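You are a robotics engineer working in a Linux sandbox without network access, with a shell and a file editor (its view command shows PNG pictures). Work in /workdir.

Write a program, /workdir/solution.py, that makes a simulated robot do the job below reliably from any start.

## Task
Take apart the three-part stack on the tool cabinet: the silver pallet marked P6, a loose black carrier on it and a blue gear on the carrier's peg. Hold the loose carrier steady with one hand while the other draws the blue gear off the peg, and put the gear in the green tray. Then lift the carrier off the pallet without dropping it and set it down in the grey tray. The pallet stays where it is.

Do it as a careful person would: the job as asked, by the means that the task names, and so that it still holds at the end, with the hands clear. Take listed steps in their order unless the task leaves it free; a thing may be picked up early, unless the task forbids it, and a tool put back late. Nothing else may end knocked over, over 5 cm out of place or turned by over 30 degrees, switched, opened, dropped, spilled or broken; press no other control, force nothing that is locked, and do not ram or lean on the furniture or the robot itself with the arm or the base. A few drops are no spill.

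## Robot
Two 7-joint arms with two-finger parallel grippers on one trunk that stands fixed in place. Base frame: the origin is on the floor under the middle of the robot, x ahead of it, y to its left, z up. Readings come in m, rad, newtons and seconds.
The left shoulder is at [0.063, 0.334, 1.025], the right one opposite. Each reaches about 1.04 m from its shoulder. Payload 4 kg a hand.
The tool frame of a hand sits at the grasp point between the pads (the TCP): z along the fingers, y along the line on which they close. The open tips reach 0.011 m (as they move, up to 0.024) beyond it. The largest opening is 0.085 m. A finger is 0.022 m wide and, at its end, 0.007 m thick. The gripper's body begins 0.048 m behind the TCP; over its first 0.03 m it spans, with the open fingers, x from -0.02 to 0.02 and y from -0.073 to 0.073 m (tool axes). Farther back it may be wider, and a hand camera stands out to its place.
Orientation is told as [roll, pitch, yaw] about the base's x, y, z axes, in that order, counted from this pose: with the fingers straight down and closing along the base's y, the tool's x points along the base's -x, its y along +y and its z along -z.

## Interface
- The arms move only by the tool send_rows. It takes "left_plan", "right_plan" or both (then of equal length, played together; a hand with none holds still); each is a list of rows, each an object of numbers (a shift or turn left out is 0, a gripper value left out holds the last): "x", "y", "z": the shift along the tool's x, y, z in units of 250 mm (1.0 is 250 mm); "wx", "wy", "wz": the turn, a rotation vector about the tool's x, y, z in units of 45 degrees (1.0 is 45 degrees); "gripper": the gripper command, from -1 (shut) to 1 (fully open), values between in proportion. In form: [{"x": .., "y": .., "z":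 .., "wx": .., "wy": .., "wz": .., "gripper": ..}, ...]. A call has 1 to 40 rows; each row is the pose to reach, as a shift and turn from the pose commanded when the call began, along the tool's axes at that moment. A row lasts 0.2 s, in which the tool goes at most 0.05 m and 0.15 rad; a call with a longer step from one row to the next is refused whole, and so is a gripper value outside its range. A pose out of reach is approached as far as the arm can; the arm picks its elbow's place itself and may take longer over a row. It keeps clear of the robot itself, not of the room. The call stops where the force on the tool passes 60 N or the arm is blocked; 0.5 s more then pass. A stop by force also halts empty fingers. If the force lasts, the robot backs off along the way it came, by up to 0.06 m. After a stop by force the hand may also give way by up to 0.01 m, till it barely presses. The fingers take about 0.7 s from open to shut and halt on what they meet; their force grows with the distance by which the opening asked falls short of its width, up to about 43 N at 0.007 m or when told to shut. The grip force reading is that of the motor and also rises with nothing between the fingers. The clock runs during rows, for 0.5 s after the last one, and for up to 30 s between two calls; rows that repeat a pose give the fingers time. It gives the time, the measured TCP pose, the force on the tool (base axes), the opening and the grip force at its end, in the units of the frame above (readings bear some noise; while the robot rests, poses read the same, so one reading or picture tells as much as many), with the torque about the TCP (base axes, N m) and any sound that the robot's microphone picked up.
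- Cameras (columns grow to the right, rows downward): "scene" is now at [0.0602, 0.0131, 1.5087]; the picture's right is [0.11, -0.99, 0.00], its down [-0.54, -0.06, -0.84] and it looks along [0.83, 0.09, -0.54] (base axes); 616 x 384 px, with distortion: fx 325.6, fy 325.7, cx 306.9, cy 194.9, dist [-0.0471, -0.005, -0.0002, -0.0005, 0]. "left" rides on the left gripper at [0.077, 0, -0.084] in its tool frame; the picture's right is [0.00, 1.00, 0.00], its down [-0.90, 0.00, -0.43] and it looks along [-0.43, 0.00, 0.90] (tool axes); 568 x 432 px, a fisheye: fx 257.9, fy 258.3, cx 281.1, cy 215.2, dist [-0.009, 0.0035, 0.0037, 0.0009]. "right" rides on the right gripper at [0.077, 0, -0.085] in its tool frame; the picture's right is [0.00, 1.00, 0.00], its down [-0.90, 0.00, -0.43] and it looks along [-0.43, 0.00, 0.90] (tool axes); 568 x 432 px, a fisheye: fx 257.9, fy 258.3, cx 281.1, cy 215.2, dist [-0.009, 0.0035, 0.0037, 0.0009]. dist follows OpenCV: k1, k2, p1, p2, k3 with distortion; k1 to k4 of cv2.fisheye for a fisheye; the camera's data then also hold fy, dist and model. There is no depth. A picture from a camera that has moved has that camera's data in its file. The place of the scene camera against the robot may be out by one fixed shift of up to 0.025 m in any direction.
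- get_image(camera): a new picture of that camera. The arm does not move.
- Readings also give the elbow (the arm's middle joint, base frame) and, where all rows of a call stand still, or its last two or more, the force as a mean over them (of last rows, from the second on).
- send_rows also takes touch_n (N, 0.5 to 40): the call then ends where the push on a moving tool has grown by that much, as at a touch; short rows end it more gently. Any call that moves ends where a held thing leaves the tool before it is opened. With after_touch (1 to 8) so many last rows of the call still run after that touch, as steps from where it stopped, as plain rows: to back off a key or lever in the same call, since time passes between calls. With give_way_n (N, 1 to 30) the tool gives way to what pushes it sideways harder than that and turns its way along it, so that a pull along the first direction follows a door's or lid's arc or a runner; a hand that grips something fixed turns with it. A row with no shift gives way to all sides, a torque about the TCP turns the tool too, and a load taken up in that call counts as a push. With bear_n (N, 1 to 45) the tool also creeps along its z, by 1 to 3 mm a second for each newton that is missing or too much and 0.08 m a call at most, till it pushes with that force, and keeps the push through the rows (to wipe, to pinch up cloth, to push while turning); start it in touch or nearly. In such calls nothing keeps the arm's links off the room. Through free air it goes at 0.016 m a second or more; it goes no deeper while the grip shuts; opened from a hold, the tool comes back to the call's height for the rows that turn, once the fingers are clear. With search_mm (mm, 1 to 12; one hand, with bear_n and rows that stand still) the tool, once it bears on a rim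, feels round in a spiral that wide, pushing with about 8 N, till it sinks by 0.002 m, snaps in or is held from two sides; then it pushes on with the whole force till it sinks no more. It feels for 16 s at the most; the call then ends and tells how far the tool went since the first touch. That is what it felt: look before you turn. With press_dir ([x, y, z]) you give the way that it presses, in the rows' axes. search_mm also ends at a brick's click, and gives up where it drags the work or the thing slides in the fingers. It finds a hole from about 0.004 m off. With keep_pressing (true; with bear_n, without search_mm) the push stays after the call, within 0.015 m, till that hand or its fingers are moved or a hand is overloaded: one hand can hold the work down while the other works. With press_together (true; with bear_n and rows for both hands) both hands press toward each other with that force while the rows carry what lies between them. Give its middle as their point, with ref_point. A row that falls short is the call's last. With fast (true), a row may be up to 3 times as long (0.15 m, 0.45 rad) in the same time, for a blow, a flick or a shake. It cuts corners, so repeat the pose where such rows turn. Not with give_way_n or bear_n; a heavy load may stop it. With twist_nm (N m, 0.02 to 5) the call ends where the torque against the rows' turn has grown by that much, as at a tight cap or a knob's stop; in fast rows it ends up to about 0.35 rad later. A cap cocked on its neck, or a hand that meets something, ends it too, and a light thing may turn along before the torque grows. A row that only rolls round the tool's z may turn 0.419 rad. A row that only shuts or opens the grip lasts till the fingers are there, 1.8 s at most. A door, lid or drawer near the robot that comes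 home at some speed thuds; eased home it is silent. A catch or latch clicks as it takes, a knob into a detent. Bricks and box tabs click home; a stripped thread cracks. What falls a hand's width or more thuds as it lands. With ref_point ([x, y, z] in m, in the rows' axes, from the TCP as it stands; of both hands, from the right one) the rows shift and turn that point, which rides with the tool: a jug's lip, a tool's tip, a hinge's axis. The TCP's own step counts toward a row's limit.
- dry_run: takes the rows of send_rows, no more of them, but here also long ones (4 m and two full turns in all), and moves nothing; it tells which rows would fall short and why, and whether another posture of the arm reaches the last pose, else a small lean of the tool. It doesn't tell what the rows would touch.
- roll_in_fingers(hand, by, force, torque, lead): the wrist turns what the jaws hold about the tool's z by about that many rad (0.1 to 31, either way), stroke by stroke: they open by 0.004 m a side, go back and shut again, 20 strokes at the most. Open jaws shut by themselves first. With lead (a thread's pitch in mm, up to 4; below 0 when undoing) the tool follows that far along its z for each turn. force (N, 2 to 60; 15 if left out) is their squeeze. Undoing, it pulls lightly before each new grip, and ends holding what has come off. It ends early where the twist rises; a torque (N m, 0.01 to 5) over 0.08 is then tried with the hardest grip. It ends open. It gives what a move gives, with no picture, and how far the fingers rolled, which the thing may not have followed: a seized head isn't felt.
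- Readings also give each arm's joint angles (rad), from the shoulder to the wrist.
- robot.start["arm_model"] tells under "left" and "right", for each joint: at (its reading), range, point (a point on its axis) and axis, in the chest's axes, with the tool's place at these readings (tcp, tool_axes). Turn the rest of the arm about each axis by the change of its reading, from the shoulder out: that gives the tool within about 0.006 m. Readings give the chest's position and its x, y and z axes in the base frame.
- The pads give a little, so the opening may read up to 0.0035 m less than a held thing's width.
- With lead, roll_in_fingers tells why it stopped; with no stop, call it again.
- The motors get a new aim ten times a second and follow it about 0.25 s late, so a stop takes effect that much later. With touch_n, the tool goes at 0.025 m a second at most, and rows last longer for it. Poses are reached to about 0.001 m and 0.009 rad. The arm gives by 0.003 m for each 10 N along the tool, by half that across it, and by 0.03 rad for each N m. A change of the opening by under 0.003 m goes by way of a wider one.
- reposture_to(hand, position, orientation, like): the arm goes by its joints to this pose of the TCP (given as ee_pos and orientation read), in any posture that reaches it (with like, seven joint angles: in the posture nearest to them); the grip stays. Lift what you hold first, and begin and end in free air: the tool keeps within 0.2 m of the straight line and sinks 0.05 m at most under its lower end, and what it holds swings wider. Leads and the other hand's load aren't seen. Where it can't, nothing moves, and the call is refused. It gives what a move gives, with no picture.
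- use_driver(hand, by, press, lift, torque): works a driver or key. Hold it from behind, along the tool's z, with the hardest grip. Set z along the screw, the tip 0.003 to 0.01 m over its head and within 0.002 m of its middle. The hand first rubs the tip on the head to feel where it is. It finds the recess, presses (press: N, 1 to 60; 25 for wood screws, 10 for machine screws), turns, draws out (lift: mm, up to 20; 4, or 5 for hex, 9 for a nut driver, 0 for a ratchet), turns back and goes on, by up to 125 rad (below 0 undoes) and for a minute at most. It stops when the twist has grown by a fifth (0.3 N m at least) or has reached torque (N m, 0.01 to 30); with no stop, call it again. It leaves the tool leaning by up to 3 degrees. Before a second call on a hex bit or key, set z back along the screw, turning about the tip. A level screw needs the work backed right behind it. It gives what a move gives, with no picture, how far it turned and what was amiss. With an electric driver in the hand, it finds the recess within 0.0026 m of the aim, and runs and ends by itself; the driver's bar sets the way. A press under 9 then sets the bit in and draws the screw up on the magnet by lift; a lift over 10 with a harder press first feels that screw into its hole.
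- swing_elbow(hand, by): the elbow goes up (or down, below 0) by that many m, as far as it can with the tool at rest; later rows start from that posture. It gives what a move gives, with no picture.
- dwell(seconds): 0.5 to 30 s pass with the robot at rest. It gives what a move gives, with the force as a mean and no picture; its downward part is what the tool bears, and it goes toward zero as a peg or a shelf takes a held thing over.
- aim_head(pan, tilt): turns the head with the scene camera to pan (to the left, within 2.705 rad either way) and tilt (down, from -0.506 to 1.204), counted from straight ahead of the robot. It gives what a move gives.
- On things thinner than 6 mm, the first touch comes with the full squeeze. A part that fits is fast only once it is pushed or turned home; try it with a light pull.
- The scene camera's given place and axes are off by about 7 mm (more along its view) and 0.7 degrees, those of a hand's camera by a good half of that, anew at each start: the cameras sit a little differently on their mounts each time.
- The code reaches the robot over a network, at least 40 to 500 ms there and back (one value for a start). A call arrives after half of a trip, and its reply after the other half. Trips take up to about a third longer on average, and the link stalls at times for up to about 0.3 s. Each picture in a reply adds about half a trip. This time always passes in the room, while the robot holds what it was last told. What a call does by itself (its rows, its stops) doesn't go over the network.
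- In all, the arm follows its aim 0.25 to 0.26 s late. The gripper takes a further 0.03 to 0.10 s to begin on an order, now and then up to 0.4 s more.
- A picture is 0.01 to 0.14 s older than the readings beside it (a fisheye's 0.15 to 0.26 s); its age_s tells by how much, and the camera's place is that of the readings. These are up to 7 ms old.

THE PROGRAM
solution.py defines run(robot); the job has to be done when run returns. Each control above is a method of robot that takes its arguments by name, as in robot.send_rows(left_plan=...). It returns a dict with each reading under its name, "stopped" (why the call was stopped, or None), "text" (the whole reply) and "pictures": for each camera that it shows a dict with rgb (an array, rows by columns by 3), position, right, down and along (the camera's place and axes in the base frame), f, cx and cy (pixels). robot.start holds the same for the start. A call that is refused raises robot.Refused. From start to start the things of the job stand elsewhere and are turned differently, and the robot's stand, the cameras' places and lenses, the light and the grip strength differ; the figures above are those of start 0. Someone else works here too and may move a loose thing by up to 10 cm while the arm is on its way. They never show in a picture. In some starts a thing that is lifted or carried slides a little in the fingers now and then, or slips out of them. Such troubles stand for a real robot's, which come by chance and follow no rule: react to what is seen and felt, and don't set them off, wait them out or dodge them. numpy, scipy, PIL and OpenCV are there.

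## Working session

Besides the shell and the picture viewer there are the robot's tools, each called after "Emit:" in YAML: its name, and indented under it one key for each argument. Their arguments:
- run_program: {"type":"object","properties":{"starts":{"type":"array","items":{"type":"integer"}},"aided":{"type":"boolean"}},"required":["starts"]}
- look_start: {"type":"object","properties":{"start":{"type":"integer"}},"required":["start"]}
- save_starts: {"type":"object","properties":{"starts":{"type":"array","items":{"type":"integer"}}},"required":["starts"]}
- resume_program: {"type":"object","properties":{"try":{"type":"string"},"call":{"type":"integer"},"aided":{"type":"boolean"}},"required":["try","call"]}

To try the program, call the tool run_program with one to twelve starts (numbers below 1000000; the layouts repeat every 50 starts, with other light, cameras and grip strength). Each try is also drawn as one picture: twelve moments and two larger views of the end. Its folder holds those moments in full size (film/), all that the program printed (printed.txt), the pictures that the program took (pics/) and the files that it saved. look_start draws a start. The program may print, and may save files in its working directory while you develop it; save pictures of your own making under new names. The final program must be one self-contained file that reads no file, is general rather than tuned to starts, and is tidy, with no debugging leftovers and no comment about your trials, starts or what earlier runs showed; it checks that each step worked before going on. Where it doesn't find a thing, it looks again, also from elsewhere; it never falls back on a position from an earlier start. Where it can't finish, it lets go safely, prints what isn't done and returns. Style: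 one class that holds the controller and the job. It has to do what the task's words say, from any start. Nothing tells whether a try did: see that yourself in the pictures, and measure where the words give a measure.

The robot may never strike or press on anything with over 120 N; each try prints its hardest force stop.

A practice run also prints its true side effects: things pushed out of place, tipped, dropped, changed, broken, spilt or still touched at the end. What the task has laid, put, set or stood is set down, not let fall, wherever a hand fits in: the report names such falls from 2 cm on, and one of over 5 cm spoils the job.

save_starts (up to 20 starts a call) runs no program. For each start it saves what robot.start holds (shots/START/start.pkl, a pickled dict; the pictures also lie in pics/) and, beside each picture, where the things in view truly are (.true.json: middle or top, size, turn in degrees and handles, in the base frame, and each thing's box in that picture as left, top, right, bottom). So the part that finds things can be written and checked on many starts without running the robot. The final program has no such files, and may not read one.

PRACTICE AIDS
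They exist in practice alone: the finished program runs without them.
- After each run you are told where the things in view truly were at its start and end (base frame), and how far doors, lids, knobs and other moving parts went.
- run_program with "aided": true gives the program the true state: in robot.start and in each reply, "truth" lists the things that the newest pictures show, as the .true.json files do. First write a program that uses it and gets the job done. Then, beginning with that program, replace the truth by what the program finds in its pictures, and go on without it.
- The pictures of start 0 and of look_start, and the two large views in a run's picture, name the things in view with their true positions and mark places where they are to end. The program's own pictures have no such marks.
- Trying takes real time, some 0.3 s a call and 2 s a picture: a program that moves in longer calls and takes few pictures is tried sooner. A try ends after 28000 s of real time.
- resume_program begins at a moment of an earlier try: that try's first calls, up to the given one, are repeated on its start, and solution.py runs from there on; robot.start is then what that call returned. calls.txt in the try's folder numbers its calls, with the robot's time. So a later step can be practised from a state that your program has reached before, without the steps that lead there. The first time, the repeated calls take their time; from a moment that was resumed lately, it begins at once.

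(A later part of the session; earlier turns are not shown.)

```bash
cd /workdir && wc -l dev/job.py dev/tail.py && cat dev/job.py
```

```text
  911 dev/job.py
   92 dev/tail.py
 1003 total
"""Take apart a pallet / carrier / gear stack with two arms.

One hand pinches the carrier's near tab while the other draws the gear off the
peg and sets it in the green tray; the carrier is then lifted by its peg and set
in the grey tray. Things are located by fitting their outlines to the pictures,
in a filter that also learns how each camera sits on its mount. After any
trouble the hands withdraw, everything is looked at again and the step is redone.
"""
from itertools import product
from types import SimpleNamespace

import cv2
import numpy as np
from scipy.ndimage import map_coordinates
from scipy.optimize import least_squares
from scipy.spatial.transform import Rotation

UP = np.array([0.0, 0.0, 1.0])
DEG = np.pi / 180


class StackJob:
    # The things, in m; heights count from the cabinet's top.
    CABINET_HEIGHT = 0.96
    PALLET_HALF, BUMPER_HALF, PALLET_TOP = (0.077, 0.067), (0.101, 0.067), 0.037
    PIN_OFFSET, PIN_RADIUS, PIN_TOP = 0.05, 0.005, 0.058
    PLATE_HALF, TAB_HALF, PLATE_THICK = (0.041, 0.030), (0.063, 0.016), 0.005
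    PEG_RADIUS, PEG_LENGTH = 0.009, 0.02
    GEAR_RADIUS, GEAR_HEIGHT = 0.034, 0.037
    TRAY_HALF, TRAY_INNER, TRAY_RIM, TRAY_FLOOR = (0.1038, 0.0738), (0.096, 0.066), 0.07, 0.004
    ROUNDING = 0.0015  # a rounded edge shows this much under the top face
    TRAY_FOR = {'gear': 'green', 'carrier': 'grey'}
    TRIES = 6

    # The robot.
    FINGERS_DOWN = np.diag([-1.0, 1.0, -1.0])
    OPEN, RELEASE, WRIST_TO_TCP, WRIST_REACH = 0.085, 0.008, 0.31, 0.727
    SIDE, OTHER = {'left': 1, 'right': -1}, {'left': 'right', 'right': 'left'}
    ELBOW_UP = [0.1, 0.3, -0.1, 1.4, -0.1, 1.0, 0.2]
    WRIST_LOW = [0.5, 0.6, -0.2, 1.85, -1.1, -0.95, 0.3]

    # The filter's state: the cabinet's height; x, y and yaw of each thing, for the carrier also its height
    # and slant; each camera's turn, shift and edge bloom; and the shake of the present picture.
    SLOT = {'top': slice(0, 1), 'pallet': slice(1, 4), 'green': slice(4, 7), 'grey': slice(7, 10),
            'carrier': slice(10, 16), 'scene': slice(16, 23), 'left': slice(23, 30), 'right': slice(30, 37),
            'shake': slice(37, 43)}
    UNKNOWN = [0.1, 0.1, 0.5, 0.02, 0.2, 0.2]
    SEATED = [0.002, 0.002, 0.03, 1e-4, 1e-3, 1e-3]
    SHAKE = [0.0015] * 3 + [0.0004] * 3

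    class Trouble(Exception):
        """A step didn't go as planned."""

    def __init__(self, robot):
        self.robot = robot
        self.reading = dict(robot.start)
        self.aim = {hand: self.pose(hand) for hand in self.SIDE}
        self.load = {hand: None for hand in self.SIDE}
        self.hand_for = {}
        self.gear = None  # the gear's middle, once it is off the peg
        self.carrier_seated = True
        self.pinching = False
        self.found = set()
        head, wrist = [0.012] * 3 + [0.018] * 3 + [0.4], [0.007] * 3 + [0.004, 0.004, 0.006, 0.5]
        self.cov = np.diag(np.square([0.005] + self.UNKNOWN[:3] * 3 + self.UNKNOWN + head + wrist * 2 + self.SHAKE))
        self.state = np.zeros(len(self.cov))
        self.state[0] = self.CABINET_HEIGHT

    # ------------------------------------------------------------------ geometry

    @staticmethod
    def turn(yaw):
        return Rotation.from_rotvec([0, 0, yaw]).as_matrix()

    @staticmethod
    def lean(heading, tilt):
        """Tool axes with the fingers tilted from straight down toward a heading, camera uppermost."""
        z = np.array([np.sin(tilt) * np.cos(heading), np.sin(tilt) * np.sin(heading), -np.cos(tilt)])
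        y = np.array([np.sin(heading), -np.cos(heading), 0.0])
        return np.column_stack([np.cross(y, z), y, z])

    @staticmethod
    def tip_reach(width):
        """How far the finger tips stand beyond the TCP at this opening."""
        return np.sqrt(0.0575 ** 2 - (width / 2 - 0.0057) ** 2) - 0.033

    @staticmethod
    def prism(corners, low, high, gap=0.007):
        """Points on the sides of a polygon drawn out along the third axis."""
        corners = np.array(corners, float)
        ring = np.vstack([np.linspace(a, b, int(np.linalg.norm(b - a) / gap) + 2)[:-1]
                          for a, b in zip(corners, np.roll(corners, -1, 0))])
        return np.vstack([np.column_stack([ring, np.full(len(ring), level)])
                          for level in np.linspace(low, high, int((high - low) / gap) + 2)])

    @staticmethod
    def box(half_x, half_y):
        return [(half_x, half_y), (-half_x, half_y), (-half_x, -half_y), (half_x, -half_y)]

    @classmethod
    def cylinder(cls, radius, low, high):
        angles = np.arange(24) * 15 * DEG
        return cls.prism(radius * np.column_stack([np.cos(angles), np.sin(angles)]), low, high, 0.01)

    @classmethod
    def hand_lumps(cls, width):
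        """The gripper as convex lumps of points in the tool frame; the last four lie behind its camera."""
        tip, half, shut = cls.tip_reach(width), width / 2, 1 - width / cls.OPEN

        def lump(corners, low, high):
            return cls.prism(corners, low, high)[:, [2, 0, 1]]

        pad = lump([(half, tip), (half + 0.007, tip), (half + 0.009, tip - 0.038), (half, tip - 0.038)], -0.011, 0.011)
        outer_link = lump([(half + 0.007, tip - 0.028), (half + 0.031, tip - 0.048),
                           (0.069 - 0.007 * shut, 0.024 * shut - 0.09), (0.035, -0.092), (half + 0.005, tip - 0.05)],
                          -0.014, 0.014)
        inner_link = lump([(half + 0.003, tip - 0.039), (half + 0.014, tip - 0.042), (0.02, -0.08), (0.007, -0.075)],
                          -0.02, 0.02)
        palm = lump([(-0.02, -0.063), (0.02, -0.063), (0.043, -0.078), (0.043, -0.1), (-0.043, -0.1), (-0.043, -0.078)],
                    -0.03, 0.03)
        plug = lump(np.add(cls.box(0.013, 0.019), (0, -0.106)), -0.056, -0.03)
        camera = lump(np.add(cls.box(0.013, 0.016), (0, -0.096)), 0.067, 0.099)
        visor = lump(np.add(cls.box(0.047, 0.015), (0, -0.155)), 0.039, 0.075)
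        fingers = [part * [1, side, 1] for part in (pad, outer_link, inner_link) for side in (1, -1)]
        return fingers + [palm, plug, cls.cylinder(0.038, -0.2, -0.1), camera, visor]

    @classmethod
    def carrier_corners(cls):
        (px, py), (tx, ty) = cls.PLATE_HALF, cls.TAB_HALF
        end = [(px, -py), (px, -ty), (tx, -ty), (tx, ty), (px, ty), (px, py)]
        return end + [(-x, -y) for x, y in end]

    def place(self, name, height=0.0, state=None):
        """The point this high over the middle of a thing's underside, and the thing's axes."""
        state = self.state if state is None else state
        x, y, yaw, lift, roll, pitch = np.append(state[self.SLOT[name]], [0, 0, 0])[:6]
        axes = Rotation.from_euler('zxy', [yaw, roll, pitch]).as_matrix()
        return np.array([x, y, state[0] + lift]) + height * axes[:, 2], axes

    def ground(self, points, margin):
        """The height of what stands under each point: the cabinet, the pallet with its pins, or a tray."""
        blocks = [('pallet', 0, np.add(self.BUMPER_HALF, margin), self.PALLET_TOP),
                  ('pallet', self.PIN_OFFSET, self.PIN_RADIUS + margin, self.PIN_TOP)]
        for tray in self.TRAY_FOR.values():
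            blocks += [(tray, 0, np.add(self.TRAY_HALF, margin), self.TRAY_RIM),
                       (tray, 0, np.subtract(self.TRAY_INNER, margin), self.TRAY_FLOOR)]
        heights = np.zeros(len(points))
        for name, offset, half, top in blocks:
            middle, frame = self.place(name)
            heights[(np.abs(np.abs((points - middle) @ frame[:, :2]) - (offset, 0)) < half).all(1)] = top
        return self.state[0] + heights

    def shoulder(self, hand):
        return np.add(self.reading['chest position'], self.robot.start['arm_model'][hand]['point'][1])

    def heading(self, hand, point):
        way = point - self.shoulder(hand)
        return np.arctan2(way[1], way[0])

    def reaches(self, hand, position, way):
        return np.linalg.norm(position - self.WRIST_TO_TCP * way - self.shoulder(hand), axis=-1) < self.WRIST_REACH

    @staticmethod
    def spot(position, heading, tilt, slant=np.eye(3), **more):
        """A planned tool pose: the axes of lean(), turned further by the slant of the thing to grasp."""
        return SimpleNamespace(position=position, heading=heading, tilt=tilt, slant=slant, **more)

    def over(self, hand, spot, height):
        """The pose this high over a planned one, tilted further where the reach asks for that."""
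        position = spot.position + height * UP
        for tilt in spot.tilt + np.arange(0, 30, 0.5) * DEG:
            axes = spot.slant @ self.lean(spot.heading, tilt)
            if self.reaches(hand, position, axes[:, 2]):
                break
        return position, axes

    # -------------------------------------------------------------------- motion

    def call(self, control, **arguments):
        reply = getattr(self.robot, control)(**arguments)
        self.reading.update(reply)
        return reply

    def pose(self, hand):
        turn = Rotation.from_euler('xyz', self.reading[hand + '_orientation']).as_matrix()
        return np.array(self.reading[hand + '_ee_pos'], float), turn @ self.FINGERS_DOWN

    def width(self, hand):
        return self.reading[hand + '_width']

    def settle(self, hand):
        """Wait till a hand has come to rest; tell whether that is where it was sent."""
        position, axes = self.aim[hand]
        before = np.full(3, np.inf)
        for _ in range(4):
            at = self.pose(hand)[0]
            if np.linalg.norm(at - position) < 0.003 or np.linalg.norm(at - before) < 0.0005:
                break
            before = at
            self.call('dwell', seconds=0.5)
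        at, facing = self.pose(hand)
        return np.linalg.norm(at - position) < 0.008 and Rotation.from_matrix(facing.T @ axes).magnitude() < 0.04

    def send(self, hand, poses, width=None, **options):
        """Send one row a pose; tell whether the last one was reached."""
        arrived = True
        while poses and arrived:
            origin, axes = self.aim[hand]
            rows = []
            for position, turned in poses[:40]:
                shift = axes.T @ (position - origin) / 0.25
                turn = Rotation.from_matrix(axes.T @ turned).as_rotvec() / (45 * DEG)
                rows.append(dict(zip(('x', 'y', 'z', 'wx', 'wy', 'wz'), map(float, [*shift, *turn]))))
                if width is not None:
                    rows[-1]['gripper'] = float(np.clip(2 * width / self.OPEN - 1, -1, 1))
            reply = self.call('send_rows', **{hand + '_plan': rows}, **options)
            self.aim[hand], poses = (position, turned), poses[40:]
            arrived = not reply['stopped'] and 'out of reach' not in reply['text'] and self.settle(hand)
            if not arrived:
                self.call('dwell', seconds=0.5)
                self.aim[hand] = self.pose(hand)
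            self.check_load(hand)
        return arrived

    def check_load(self, hand):
        load = self.load[hand]
        if load and self.width(hand) < load.width / 2:
            self.unload(hand)
            raise self.Trouble(f'the {load.part} slipped out of the fingers')

    def unload(self, hand):
        """Note that a hand's load has left it, and now lies somewhere about under it."""
        part, self.load[hand] = self.load[hand].part, None
        below = np.append(self.pose(hand)[0][:2], self.state[0] + self.GEAR_HEIGHT)
        if part == 'gear':
            self.gear = below
        else:
            self.found.discard('carrier')
            self.forget(self.state, self.cov, 'carrier', [*below[:2], 0, 0, 0, 0], self.UNKNOWN)

    @staticmethod
    def line(start, end, step, ease=True):
        """Poses on the straight way between two, at most a step apart."""
        turn = Rotation.from_matrix(start[1].T @ end[1]).as_rotvec()
        count = max(np.linalg.norm(end[0] - start[0]) / step, np.linalg.norm(turn) / min(0.14, 5 * step))
        shares = np.linspace(0, 1, int(count * (1.5 if ease else 1)) + 2)[1:]
        if ease:
            shares = shares ** 2 * (3 - 2 * shares)
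        return [(start[0] + share * (end[0] - start[0]), start[1] @ Rotation.from_rotvec(share * turn).as_matrix())
                for share in shares]

    def move(self, hand, position, axes, width=None, step=0.04):
        return self.send(hand, self.line(self.aim[hand], (position, axes), step) + [(position, axes)], width)

    def go(self, hand, position, axes, width=None, step=0.04):
        """A move that has to get there."""
        if not self.move(hand, position, axes, width, step):
            raise self.Trouble(f'the {hand} hand did not get to {np.round(position, 3)}')

    def feel(self, hand, position, axes, slow):
        """Go toward a pose, over the last stretch slowly, and stop at a touch; tell how far is left."""
        poses = [pose for count, pose in enumerate(self.line(self.aim[hand], (position, axes), 0.0016, False), 1)
                 if count % 3 == 0 or np.linalg.norm(pose[0] - position) < slow]
        if self.send(hand, poses, touch_n=3.5):
            return 0.0
        return np.linalg.norm(position - self.pose(hand)[0])

    def grip(self, hand, width):
        self.send(hand, [self.aim[hand]] * 3, width)
        return self.width(hand)

    def swing(self, hand, position, axes, posture):
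        """Go through free air to a pose, in a given posture of the arm."""
        angles = Rotation.from_matrix(axes @ self.FINGERS_DOWN).as_euler('xyz')
        try:
            self.call('reposture_to', hand=hand, position=position.tolist(), orientation=angles.tolist(), like=posture)
            self.call('dwell', seconds=0.5)
        except self.robot.Refused:
            self.go(hand, position, axes)
        self.aim[hand] = self.pose(hand)
        if np.linalg.norm(self.aim[hand][0] - position) > 0.02:
            raise self.Trouble(f'the {hand} arm did not get to {np.round(position, 3)}')

    def rise(self, hand, height):
        """Go straight up till the TCP is that high over the cabinet's top."""
        position, axes = self.aim[hand]
        heading, tilt = np.arctan2(axes[1, 2], axes[0, 2]), np.arccos(np.clip(-axes[2, 2], -1, 1))
        here = self.spot(position, heading, tilt, axes @ self.lean(heading, tilt).T)
        way = self.state[0] + height - position[2]
        if way > 0.002:
            self.move(hand, *self.over(hand, here, way), step=0.015)

    def withdraw(self, hand):
        """Take an empty hand off the things and out of the scene camera's view of them."""
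        position = self.shoulder(hand) + [0.45, 0.05 * self.SIDE[hand], 0.17]
        if np.linalg.norm(self.pose(hand)[0] - position) > 0.02:
            if self.pose(hand)[0][2] < self.state[0] + 0.1:
                self.grip(hand, self.width(hand) + self.RELEASE)
            self.pinching = self.pinching and hand != self.hand_for['carrier']
            self.rise(hand, 0.18)
< truncated lines 305-628 >
...op else -1.0) - pick.cost
            if best is None or pick.merit > best.merit:
                best = pick
        if best is None:
            raise self.Trouble(f'the {hand} hand has no way to grasp the {part}')
        return best

    def view_pose(self, hand, point, swing=0.0, roll=0.0):
        """A pose from which the hand's camera looks at a place aslant, where nothing glares."""
        axes = self.lean(self.heading(hand, point) + swing, 48 * DEG)
        return np.append(point[:2], self.state[0] + 0.09) - 0.105 * axes[:, 2], axes @ self.turn(roll)

    # ------------------------------------------------------------- finding things

    def survey(self):
        """Look over the cabinet from the head, and share out the work between the hands."""
        missing = {'pallet', 'green', 'grey'}
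        for pan, tilt in ((0.0, 0.6), (0.3, 0.7), (-0.3, 0.5), (0.0, 0.6)):
            self.call('aim_head', pan=pan, tilt=tilt)
            view = self.snap('scene')
            missing -= {name for name in sorted(missing) if self.locate(view, name)}
            if not missing:
                break
        for hand in self.SIDE:
            if missing and self.load[hand] is None:
                self.go(hand, self.aim[hand][0] + [0.05, -0.15 * self.SIDE[hand], 0.05], self.lean(0.0, 60 * DEG))
                view = self.snap(hand)
                missing -= {name for name in sorted(missing) if self.locate(view, name)}
                self.withdraw(hand)
        if missing - self.found:
            raise self.Trouble('not found: ' + ', '.join(sorted(missing)))
        if not self.hand_for:
            hand = 'left' if self.place('green')[0][1] > self.place('grey')[0][1] else 'right'
            self.hand_for = {'gear': hand, 'carrier': self.OTHER[hand]}

    def study_stack(self):
        """Look at the stack with the wrist rolled either way, which tells how the hand's camera sits."""
        hand = self.hand_for['carrier']
        for roll in (-35 * DEG, 35 * DEG):
            self.go(hand, *self.view_pose(hand, self.place('pallet')[0], roll=roll), self.OPEN)
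            view = self.snap(hand)
            self.locate(view, 'green')
            self.locate(view, 'grey')
            if not self.locate(view, 'pallet'):
                raise self.Trouble('the stack is not where it was seen')
        if self.sight_gear(view, self.seat()) is None:
            self.gear = self.seat()
            raise self.Trouble('the gear does not show on the peg')

    def seat(self):
        """Where the gear's middle is while it sits on the peg."""
        return self.place('carrier', self.PLATE_THICK + self.GEAR_HEIGHT / 2)[0]

    def find_gear(self):
        """Place the gear by sights from two sides."""
        hand, sights = self.hand_for['gear'], []
        guess = self.seat() if self.gear is None else self.gear
        if not self.pinching and (sight := self.sight_gear(self.snap('scene'), guess)):
            guess = self.triangulate([sight], guess)
        for swing in (-22, 22, 0, -45, 45):
            if self.move(hand, *self.view_pose(hand, guess, swing * DEG * self.SIDE[hand]), self.OPEN):
                view = self.snap(hand)
                self.locate(view, 'green')
                if sight := self.sight_gear(view, guess):
                    sights.append(sight)
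                    guess = self.triangulate(sights, guess)
            if len(sights) == 2:
                self.gear = None if np.linalg.norm(guess - self.seat()) < 0.008 else guess
                return
        raise self.Trouble('the gear is not to be seen')

    def find_carrier(self):
        """Place the carrier by two looks that agree."""
        hand, places = self.hand_for['carrier'], []
        for swing in (-22, 22, 0, -45, 45):
            if self.move(hand, *self.view_pose(hand, self.place('carrier')[0], swing * DEG), self.OPEN):
                view = self.snap(hand)
                self.locate(view, 'grey')
                if self.locate(view, 'carrier'):
                    places.append(self.place('carrier')[0])
            if len(places) > 1 and np.linalg.norm(places[-1] - places[-2]) < 0.012:
                return
        raise self.Trouble('the carrier is not to be seen')

    def in_tray(self, part):
        """Whether a part, as last found, lies in its tray."""
        if self.load[self.hand_for[part]] or (part == 'gear' and self.gear is None):
            return False
        middle, frame = self.place(self.TRAY_FOR[part])
        point = self.gear if part == 'gear' else self.place('carrier')[0]
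        local = (point - middle) @ frame
        return (np.abs(local[:2]) < np.subtract(self.TRAY_INNER, 0.008)).all() and local[2] < 0.048

    def correct(self, hand, spot, name):
        """Shift a planned pose by a new look at the thing it is meant for; tell whether that was seen."""
        before, faced = self.place(name)
        if not (self.look(hand, name) or self.look('scene', name)):
            return False
        after, faces = self.place(name)
        if np.linalg.norm(after - before) > 0.012 or np.linalg.norm(np.cross(faced[:, 0], faces[:, 0])) > 0.07:
            raise self.Trouble(f'the {name} has moved' if name == 'carrier' else f'the {name} tray has moved')
        spot.position = spot.position + after - before
        return True

    def close_in(self, hand, spot, name, heights, width=None):
        """Come down over a planned pose by stages, with a look from each, if need be from farther back."""
        for height in heights:
            position, axes = self.over(hand, spot, height)
            self.go(hand, position, axes, width, step=0.03)
            if not self.correct(hand, spot, name):
                self.go(hand, position + self.turn(spot.heading) @ [-0.09, 0, 0.05], axes, step=0.03)
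                if not self.correct(hand, spot, name):
                    raise self.Trouble(f'lost sight of the {name} one')
                self.go(hand, *self.over(hand, spot, height), step=0.03)

    # ----------------------------------------------------------------------- job

    def hold_carrier(self):
        """Pinch the carrier's near tab, with the finger tips just off the pallet."""
        hand = self.hand_for['carrier']
        self.study_stack()
        middle, frame = self.place('carrier')
        ahead = frame[:, 0] * np.sign(frame[0, 0])
        tab = self.spot(None, np.arctan2(ahead[1], ahead[0]), 76 * DEG)
        axes = self.lean(tab.heading, tab.tilt)
        tab.position = middle - 0.049 * ahead - axes @ [-0.011, 0, self.tip_reach(2 * self.TAB_HALF[1])]
        self.swing(hand, tab.position - 0.05 * ahead + 0.14 * UP, axes, self.WRIST_LOW)
        self.close_in(hand, tab, 'carrier', (0.12, 0.05), 0.048)
        self.go(hand, *self.over(hand, tab, 0.025), step=0.015)
        if not 0 < self.feel(hand, *self.over(hand, tab, -0.006), 0.013) < 0.0105:
            raise self.Trouble('the finger tips did not meet the pallet beside the tab')
        self.go(hand, np.append(tab.position[:2], self.pose(hand)[0][2] + 0.0008), axes)
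        if abs(self.grip(hand, 0.0) - 2 * self.TAB_HALF[1]) > 0.005:
            raise self.Trouble("the fingers did not close on the carrier's tab")
        self.pinching = True

    def grasp(self, pick, narrowest):
        """Lower the open hand round a part, grip it and lift it straight up."""
        hand = self.hand_for[pick.part]
        self.go(hand, *self.over(hand, pick, 0.035), step=0.015)
        if self.feel(hand, *self.over(hand, pick, 0.0), 0.006) > 0.006:
            raise self.Trouble(f'the fingers met something on the way down to the {pick.part}')
        width = self.grip(hand, 0.0)
        self.carrier_seated = self.carrier_seated and pick.part != 'carrier'
        if not narrowest < width < pick.width + 0.008:
            raise self.Trouble(f'the fingers did not close on the {pick.part}')
        pick.width, self.load[hand] = width, pick
        if pick.part == 'gear':
            self.gear = pick.position
        self.go(hand, *self.over(hand, pick, 0.03), step=0.005)
        self.rise(hand, self.TRAY_RIM + 0.024 + pick.depth)

    def draw_gear(self):
        """Draw the gear off the peg, coming from the side so as to miss the hand that holds the carrier."""
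        hand = self.hand_for['gear']
        if not self.pinching:
            self.withdraw(hand)
            self.hold_carrier()
        seat, way = self.place('carrier', self.PLATE_THICK)[0], self.aim[self.OTHER[hand]][1][:, 2]
        heading = np.arctan2(way[1], way[0]) - 45 * DEG * self.SIDE[hand]
        grasps = [self.spot(seat + 0.033 * UP, heading, tilt, depth=0.033, cost=0.002 * tilt)
                  for tilt in np.arange(26, 53, 2) * DEG]
        gear = self.cylinder(self.GEAR_RADIUS, 0, self.GEAR_HEIGHT) + seat
        pick = self.plan_pick('gear', grasps, [gear], 2 * self.GEAR_RADIUS, self.OPEN)
        self.close_in(hand, pick, 'carrier', (0.11, 0.055), pick.gape)
        if abs(self.width(self.OTHER[hand]) - 2 * self.TAB_HALF[1]) > 0.005:
            raise self.Trouble('the carrier is no longer held')
        self.grasp(pick, 0.055)

    def pick_up_gear(self):
        """Grasp the gear where it has come to lie, whichever way up."""
        hand = self.hand_for['gear']
        grasps = [self.spot(self.gear + raised * UP, self.heading(hand, self.gear) + swing, tilt,
                            depth=self.GEAR_HEIGHT / 2 + raised, cost=0.002 * (swing ** 2 + tilt) + 0.3 * (raised - 0.009))
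                  for raised, swing, tilt in product((0.009, 0.016, 0.022), np.arange(-80, 81, 10) * DEG,
                                                     np.arange(14, 55, 8) * DEG)]
        gear = self.cylinder(self.GEAR_RADIUS + 0.003, -self.GEAR_RADIUS, self.GEAR_RADIUS) + self.gear
        pick = self.plan_pick('gear', grasps, [gear], 2 * self.GEAR_RADIUS, self.OPEN)
        self.go(hand, *self.over(hand, pick, 0.1), pick.gape)
        self.grasp(pick, 0.03)

    def lift_carrier(self):
        """Grasp the carrier by its peg and lift it off what it lies on."""
        hand = self.hand_for['carrier']
        middle, frame = self.place('carrier')
        slant = frame @ self.turn(-self.state[self.SLOT['carrier']][2])
        corner, grasps = [-0.011, 0, self.tip_reach(2 * self.PEG_RADIUS)], []
        for swing, tilt in product(np.arange(-60, 61, 12) * DEG, np.arange(22, 55, 4) * DEG):
            heading = self.heading(hand, middle) + swing
            offset = (self.PLATE_THICK + 0.002) * UP - self.lean(heading, tilt) @ corner
            grasps.append(self.spot(middle + slant @ offset, heading, tilt, slant, depth=offset[2],
                                    cost=0.002 * (swing ** 2 + tilt)))
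        lumps = [self.prism(self.box(*half), 0, self.PLATE_THICK) for half in (self.PLATE_HALF, self.TAB_HALF)]
        lumps.append(self.cylinder(self.PEG_RADIUS, self.PLATE_THICK, self.PLATE_THICK + self.PEG_LENGTH))
        pick = self.plan_pick('carrier', grasps, [lump @ frame.T + middle for lump in lumps], 2 * self.PEG_RADIUS, 0.042)
        self.close_in(hand, pick, 'carrier', (0.1, 0.05), pick.gape)
        self.grasp(pick, 0.012)

    def let_go(self, hand):
        self.unload(hand)
        self.grip(hand, self.width(hand) + self.RELEASE)

    def deliver(self, hand):
        """Set a hand's load down in its tray."""
        load = self.load[hand]
        tray = self.TRAY_FOR[load.part]
        drop = self.plan_drop(hand, load)
        if drop is None:
            raise self.Trouble(f'the {hand} hand has no way into the {tray} tray')
        self.close_in(hand, drop, tray, [drop.hover])
        self.go(hand, *self.over(hand, drop, drop.hover), step=0.03)
        if self.feel(hand, *self.over(hand, drop, -0.005), 0.016 + drop.early) > 0.028 + drop.early:
            raise self.Trouble(f'the {load.part} met something on the way down into the {tray} tray')
        self.let_go(hand)
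        self.go(hand, *self.over(hand, drop, drop.hover), step=0.015)

    def regroup(self):
        """Get the hands off the things and see afresh where those stand."""
        for hand, load in self.load.items():
            if load:
                self.rise(hand, self.TRAY_RIM + 0.03 + load.depth)
        for hand, load in self.load.items():
            if not load:
                self.withdraw(hand)
        self.survey()

    def bring(self, part):
        """Get a part into its tray and see it lie there, starting over from a fresh look after any trouble."""
        find = self.find_gear if part == 'gear' else self.find_carrier
        for attempt in range(self.TRIES):
            try:
                if attempt or part == 'gear':
                    self.regroup()
                hand = self.hand_for[part]
                if not self.load[hand]:
                    if part == 'carrier' or self.gear is not None:
                        find()
                    if self.in_tray(part):
                        return
                    if part == 'carrier':
                        self.lift_carrier()
                    elif self.gear is None:
                        self.draw_gear()
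                    else:
                        self.pick_up_gear()
                self.deliver(hand)
                find()
                if self.in_tray(part):
                    return
                print(f'Trying again: the {part} does not lie in the {self.TRAY_FOR[part]} tray.')
            except (self.Trouble, self.robot.Refused) as trouble:
                print(f'Trying again: {trouble}.')
        raise self.Trouble(f'the {part} could not be brought into its tray')

    def stand_down(self, hand):
        """Put back what a hand still holds, and withdraw it."""
        load = self.load[hand]
        try:
            if load:
                self.rise(hand, self.TRAY_RIM + 0.03 + load.depth)
                self.move(hand, *self.over(hand, load, max(self.aim[hand][0][2] - load.position[2], 0.04)), step=0.03)
                position, axes = self.aim[hand]
                self.feel(hand, np.append(position[:2], self.state[0] + load.depth - 0.005), axes, 0.07)
                self.let_go(hand)
            self.withdraw(hand)
        except (self.Trouble, self.robot.Refused) as trouble:
            print(f'The {hand} hand is not clear: {trouble}.')

    def work(self):
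        todo = list(self.TRAY_FOR)
        try:
            while todo:
                self.bring(todo[0])
                for hand in self.SIDE:
                    self.stand_down(hand)
                todo.pop(0)
        except self.Trouble as trouble:
            print(f'Giving up: {trouble}.')
            for hand in self.SIDE:
                self.stand_down(hand)
        for part in todo:
            print(f'Not done: the {part} is not in the {self.TRAY_FOR[part]} tray.')
        if not todo:
            print('Done: the gear lies in the green tray and the carrier in the grey one.')


def run(robot):
    StackJob(robot).work()
```

```bash
cd /workdir && cat dev/tail.py dev/mk.sh dev/summ.py dev/replay.py; ls runs | tail -20
```

```text
import pickle, time, traceback
FAULTS = None
class Rec:
    def __init__(self, robot):
        self.r, self.start, self.Refused, self.log = robot, robot.start, robot.Refused, [('start', {}, robot.start)]
    def __getattr__(self, name):
        def f(**kw):
            try:
                rep = getattr(self.r, name)(**kw)
            except self.Refused as e:
                self.log.append((name, kw, str(e))); OUT.append(f'REFUSED {name} {e}'); raise
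            self.log.append((name, kw, rep))
            odd = [l for l in rep['text'].split('\n') if not l.startswith(('clock', 'left_', 'right_', 'chest', 'head pan', 'left joints allow', 'right joints allow', 'truth'))]
            if odd and name != 'get_image': OUT.append(f'  [{len(self.log)-1} {rep["clock"]}] {name} {" | ".join(odd)[:260]}')
            return rep
        return f
OUT, EV, JOB = [], [], []
_print = print
def print(*a):
    OUT.append(f'[{len(JOB[0].robot.log)-1}] ' + ' '.join(str(round(float(v), 4)) if isinstance(v, float) else str(v) for v in a))
def wrap(name, before=None, after=None):
    old = getattr(StackJob, name)
    def new(self, *a, **k):
        if before: before(self, *a, **k)
        r = old(self, *a, **k)
        if after: after(self, r, *a, **k)
        return r
    setattr(StackJob, name, new)
def keep(self):
    return dict(state=self.state.copy(), cov=self.cov.copy(), load=dict(self.load), gear=self.gear, carrier_seated=self.carrier_seated, found=set(self.found), hand_for=dict(self.hand_for), aim=dict(self.aim), pinching=self.pinching)
wrap('__init__', after=lambda s, r, robot: JOB.append(s))
wrap('snap', after=lambda s, r, camera: EV.append(('snap', len(s.robot.log) - 1, camera, keep(s))))
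wrap('locate', after=lambda s, r, view, name: (EV.append(('locate', name, r)), r or print('NOT SEEN', view.camera, name)))
wrap('fit_at', after=lambda s, r, view, name, spot, anew: (r.support > 0.6 or not anew) and print(view.camera, name, f'anew {anew} sup {r.support:.2f} sur {r.surprise:.1f}', np.round(r.state[s.SLOT[name]], 4).tolist()))
wrap('feel', after=lambda s, r, *a: print('feel', r))
wrap('grip', after=lambda s, r, hand, w: w == 0 and print('width', r))
wrap('plan_pick', after=lambda s, r, *a: print(f'pick {r.part} {r.heading/DEG:.0f}/{r.tilt/DEG:.0f} merit {r.merit*1e3:.1f}'))
wrap('close_in', before=lambda s, hand, d, name, *a: name != 'carrier' and print(f'drop {d.heading/DEG:.0f}/{d.tilt/DEG:.0f} merit {d.merit*1e3:.1f} gap {(0.09+d.early-d.hover)*1e3:.0f}'))
wrap('find_gear', after=lambda s, r: print('gear at', None if s.gear is None else np.round(s.gear, 4).tolist()))
wrap('find_carrier', after=lambda s, r: print('carrier at', np.round(s.place('carrier')[0], 4).tolist(), np.round(s.state[s.SLOT['carrier']][[2, 4, 5]] / DEG).tolist()))

def inject(robot):
    seed = int(abs(robot.start['left_ee_pos'][0]) * 1e4) + int(abs(robot.start['right_ee_pos'][1]) * 1e4) * 7 + int(robot.start['pictures']['scene']['f'] * 100)
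    rng = np.random.default_rng(seed + FAULTS.get('seed', 0))
    slips = {part: [rng.uniform(*FAULTS[part])] for part in ('gear', 'carrier') if part in FAULTS}
    old = StackJob.call
    def call(self, control, **kw):
        for hand, load in self.load.items():
            rows = kw.get(hand + '_plan')
            if rows and load and slips.get(load.part):
                origin, axes = self.aim[hand]
                goal = self.place(self.TRAY_FOR[load.part])[0]
                for k, row in enumerate(rows):
                    p = origin + axes @ np.array([row['x'], row['y'], row['z']]) * 0.25
                    up = p[2] - load.position[2]
                    share = np.linalg.norm((p - load.position)[:2]) / np.linalg.norm((goal - load.position)[:2])
                    s = slips[load.part][0]
                    if (s < 0 and up > -s * 0.1) or (s >= 0 and share > s):
                        slips[load.part].pop()
                        print('INJECT slip', load.part, round(s, 2), np.round(p, 3).tolist())
                        old(self, control, **{hand + '_plan': rows[:k + 1]})
                        old(self, control, **{hand + '_plan': [{'gripper': float(min(1, 2 * (load.width + 0.02) / 0.085 - 1))}]})
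                        rep = old(self, control, **{hand + '_plan': [{'gripper': -1.0}]})
                        return dict(rep, stopped='slipped')
        return old(self, control, **kw)
    StackJob.call = call
    def shove(names, when):
        done = []
        def f(self, *a, **k):
            if done or not when(self, *a): return
            done.append(1); a = rng.uniform(0, 2 * np.pi); d = rng.uniform(0.03, 0.1) * np.array([np.cos(a), np.sin(a), 0]) + [0, 0, rng.uniform(-0.3, 0.3) * (len(names) == 1)]
            print('INJECT move', names, np.round(d, 3).tolist())
            for name in names: self.state[self.SLOT[name]][:3] += d
        return f
    if FAULTS.get('move'):
        wrap('deliver', before=shove(['green'], lambda s, hand: s.load[hand].part == 'gear'))
        wrap('deliver', before=shove(['grey'], lambda s, hand: s.load[hand].part == 'carrier'))
        if rng.random() < 0.5: wrap('study_stack', before=shove(['pallet', 'carrier'], lambda s: True))
        else: wrap('study_stack', after=shove(['pallet', 'carrier'], lambda s, r: True))
        wrap('lift_carrier', before=shove(['pallet', 'carrier'], lambda s: True))
_run = run
def run(robot):
    rec = Rec(robot)
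    if FAULTS: inject(robot)
    try:
        _run(rec)
    except Exception:
        OUT.append(traceback.format_exc()); _print(traceback.format_exc()[-300:])
    pickle.dump((rec.log, EV), open('log.pkl', 'wb'))
    open('out.txt', 'w').write('\n'.join(OUT) + '\n')
#!/bin/bash
cd /workdir; cat dev/job.py dev/tail.py | sed "s/^FAULTS = None/FAULTS = ${1:-None}/" > solution.py; python3 -c "import ast;ast.parse(open('solution.py').read())"
import sys,glob,pickle,re,numpy as np
KEY={'gear carrier':'carrier','12-tooth trial gear':'gear','conveyor pallet':'pallet','passed-parts tray':'green','regrind tray':'grey','10-tooth gear':'white'}
def truth_at(log,i,key):
    for n,k,rep in log[i::-1]:
        if isinstance(rep,dict):
            for t in rep.get('truth',[]):
                if KEY.get(t['name'])==key and 'centre' in t: return t
def summ(d,full=False):
    log,ev=pickle.load(open(d+'/log.pkl','rb')); seen={}; out=[]
    for i,(n,k,rep) in enumerate(log):
        if not isinstance(rep,dict): continue
        for t in rep.get('truth',[]):
            key=KEY.get(t['name'])
            if key and 'centre' in t:
                c=np.array(t['centre'])
                if key in seen and np.linalg.norm(c-seen[key])>0.004 and key not in('gear','carrier'): out.append(f'MOVED[{i}] {key} {seen[key]}->{c} yaw {t["yaw"]} tilt {t["tilt"]}')
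                seen[key]=c
    for l in open(d+'/out.txt'):
        l=l.rstrip()
        if not full and re.search(r'sup |force on the tool changed|width 0.03[12]|width 0.06[67]|width 0.01[78]|feel 0.0$|feel 0.00[3-7]|^  File|^    ',l): continue
        m=re.match(r'\[(\d+)\] (gear|carrier) at \[(.*?)\]',l)
        if m and (t:=truth_at(log,int(m[1]),m[2])):
            p=np.array(eval(m[3]))+[0,0,0.0125*(m[2]=='carrier')]
            l=f"[{m[1]}] {m[2]} err {np.round((p-t['centre'])*1e3).astype(int).tolist()} z {t['centre'][2]} tilt {t['tilt']}"
        out.append(l[:200])
    print(d.split('/')[-1],'|',('\n' if full else '; ').join(out)[:6000 if full else 1300])
if __name__=='__main__':
    for d in sorted(glob.glob('/workdir/runs/%03d_start%s'%(int(sys.argv[1]),sys.argv[2] if len(sys.argv)>2 else '*'))): summ(d,len(sys.argv)>3)
import sys,pickle,time; sys.path.insert(0,'/workdir/dev')
from job import *
np.set_printoptions(suppress=True,precision=1,linewidth=160)
def load(run):
    import glob
    d='/workdir/runs/%03d_start%s'%(int(run.split('_')[0]),run.split('_')[1])
    return pickle.load(open(d+'/log.pkl','rb'))
class Mock:
    def __init__(s,log): s.log=log; s.start=log[0][2]; s.i=0
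    def dwell(s,**k): return {}
    def get_image(s,camera):
        r={}
        for n,k,rep in s.log[:s.i+1]:
            if isinstance(rep,dict): r.update(rep)
        return r
def truths(log,upto=None):
    T={}
    for n,k,rep in log[:upto]:
        if isinstance(rep,dict):
            for t in rep.get('truth',[]):
                key={'gear carrier':'carrier','12-tooth trial gear':'gear','conveyor pallet':'pallet','good tray':'green','passed-parts tray':'green','regrind tray':'grey'}.get(t['name'])
                if key: T[key]=t
    return T
def draw(j,v,names,k=1.4):
    im=v.picture['rgb'].copy(); im[v.hidden]=im[v.hidden]*0.7+np.array([60,0,0])
    im=cv2.resize(im,None,fx=k,fy=k,interpolation=cv2.INTER_CUBIC)
    for n in names:
        o=j.outline(n); m=j.match(v,n,o,j.state,2); u=j.project(v,j.edge_points(v,n,o,j.state)[0])
        r=((u-m.edges)*m.across).sum(1)+j.state[j.SLOT[v.camera]][6]
        for q,vis,g,e in zip(u,m.visible,m.good,r):
            cv2.circle(im,tuple(int((a+.5)*k) for a in q),2,(90,90,255) if not vis else (255,0,0) if not g else (0,220,0) if abs(e)<1 else (255,160,0),-1)
    return im
def replay(run,show=(),verbose=False,hook=None):
    log,ev=load(run); r=Mock(log); j=StackJob(r); ims=[]; v=None; res=[]
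    j.trace=lambda view,name,moved,f: (res.append((r.i,view.camera,name,moved,f.support,f.surprise)),verbose and print(r.i,view.camera,name,moved,round(f.support,2),round(f.surprise,1),f.state[j.SLOT[name]]*[1e3,1e3,1/DEG],round(f.state[0]*1e3,1)))
    for e in ev+[('snap',None)]:
        if e[0]=='snap':
            if v is not None and hook: hook(j,v,r.i,log)
            if v is not None and r.i in show:
                im=draw(j,v,['pallet','carrier','green','grey']); cv2.putText(im,f'{run}:{r.i}',(5,25),0,0.8,(255,255,0),2); ims.append(im)
            if e[1] is None: break
            r.i=e[1]; j.held=e[3]; v=j.snap(e[2])
        else:
            j.gear_on_peg,j.carrier_rest=e[2:4]; ok=j.locate(v,e[1])
            if not ok: print('NOT SEEN',run,r.i,v.camera,e[1])
    return j,ims,res,log
def sheet(ims,n=2):
    h=max(i.shape[0] for i in ims); w=max(i.shape[1] for i in ims)
    ims=[np.pad(i,((0,h-i.shape[0]),(0,w-i.shape[1]),(0,0))) for i in ims]
    while len(ims)%n: ims.append(np.zeros_like(ims[0]))
    cv2.imwrite('/tmp/m.png',np.vstack([np.hstack(ims[i:i+n]) for i in range(0,len(ims),n)])[...,::-1])
if __name__=='__main__':
    ims=[]
    for a in sys.argv[1:]:
        run,idx=a.split(':'); ims+=replay(run,[int(i) for i in idx.split(',')])[1]
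    sheet(ims)
010_start5
010_start6
010_start7
010_start8
010_start9
011_start1025
011_start1126
011_start114
011_start1228
011_start215
011_start316
011_start417
011_start518
011_start619
011_start720
011_start823
011_start924
012_start22
012_start29
012_start3
```

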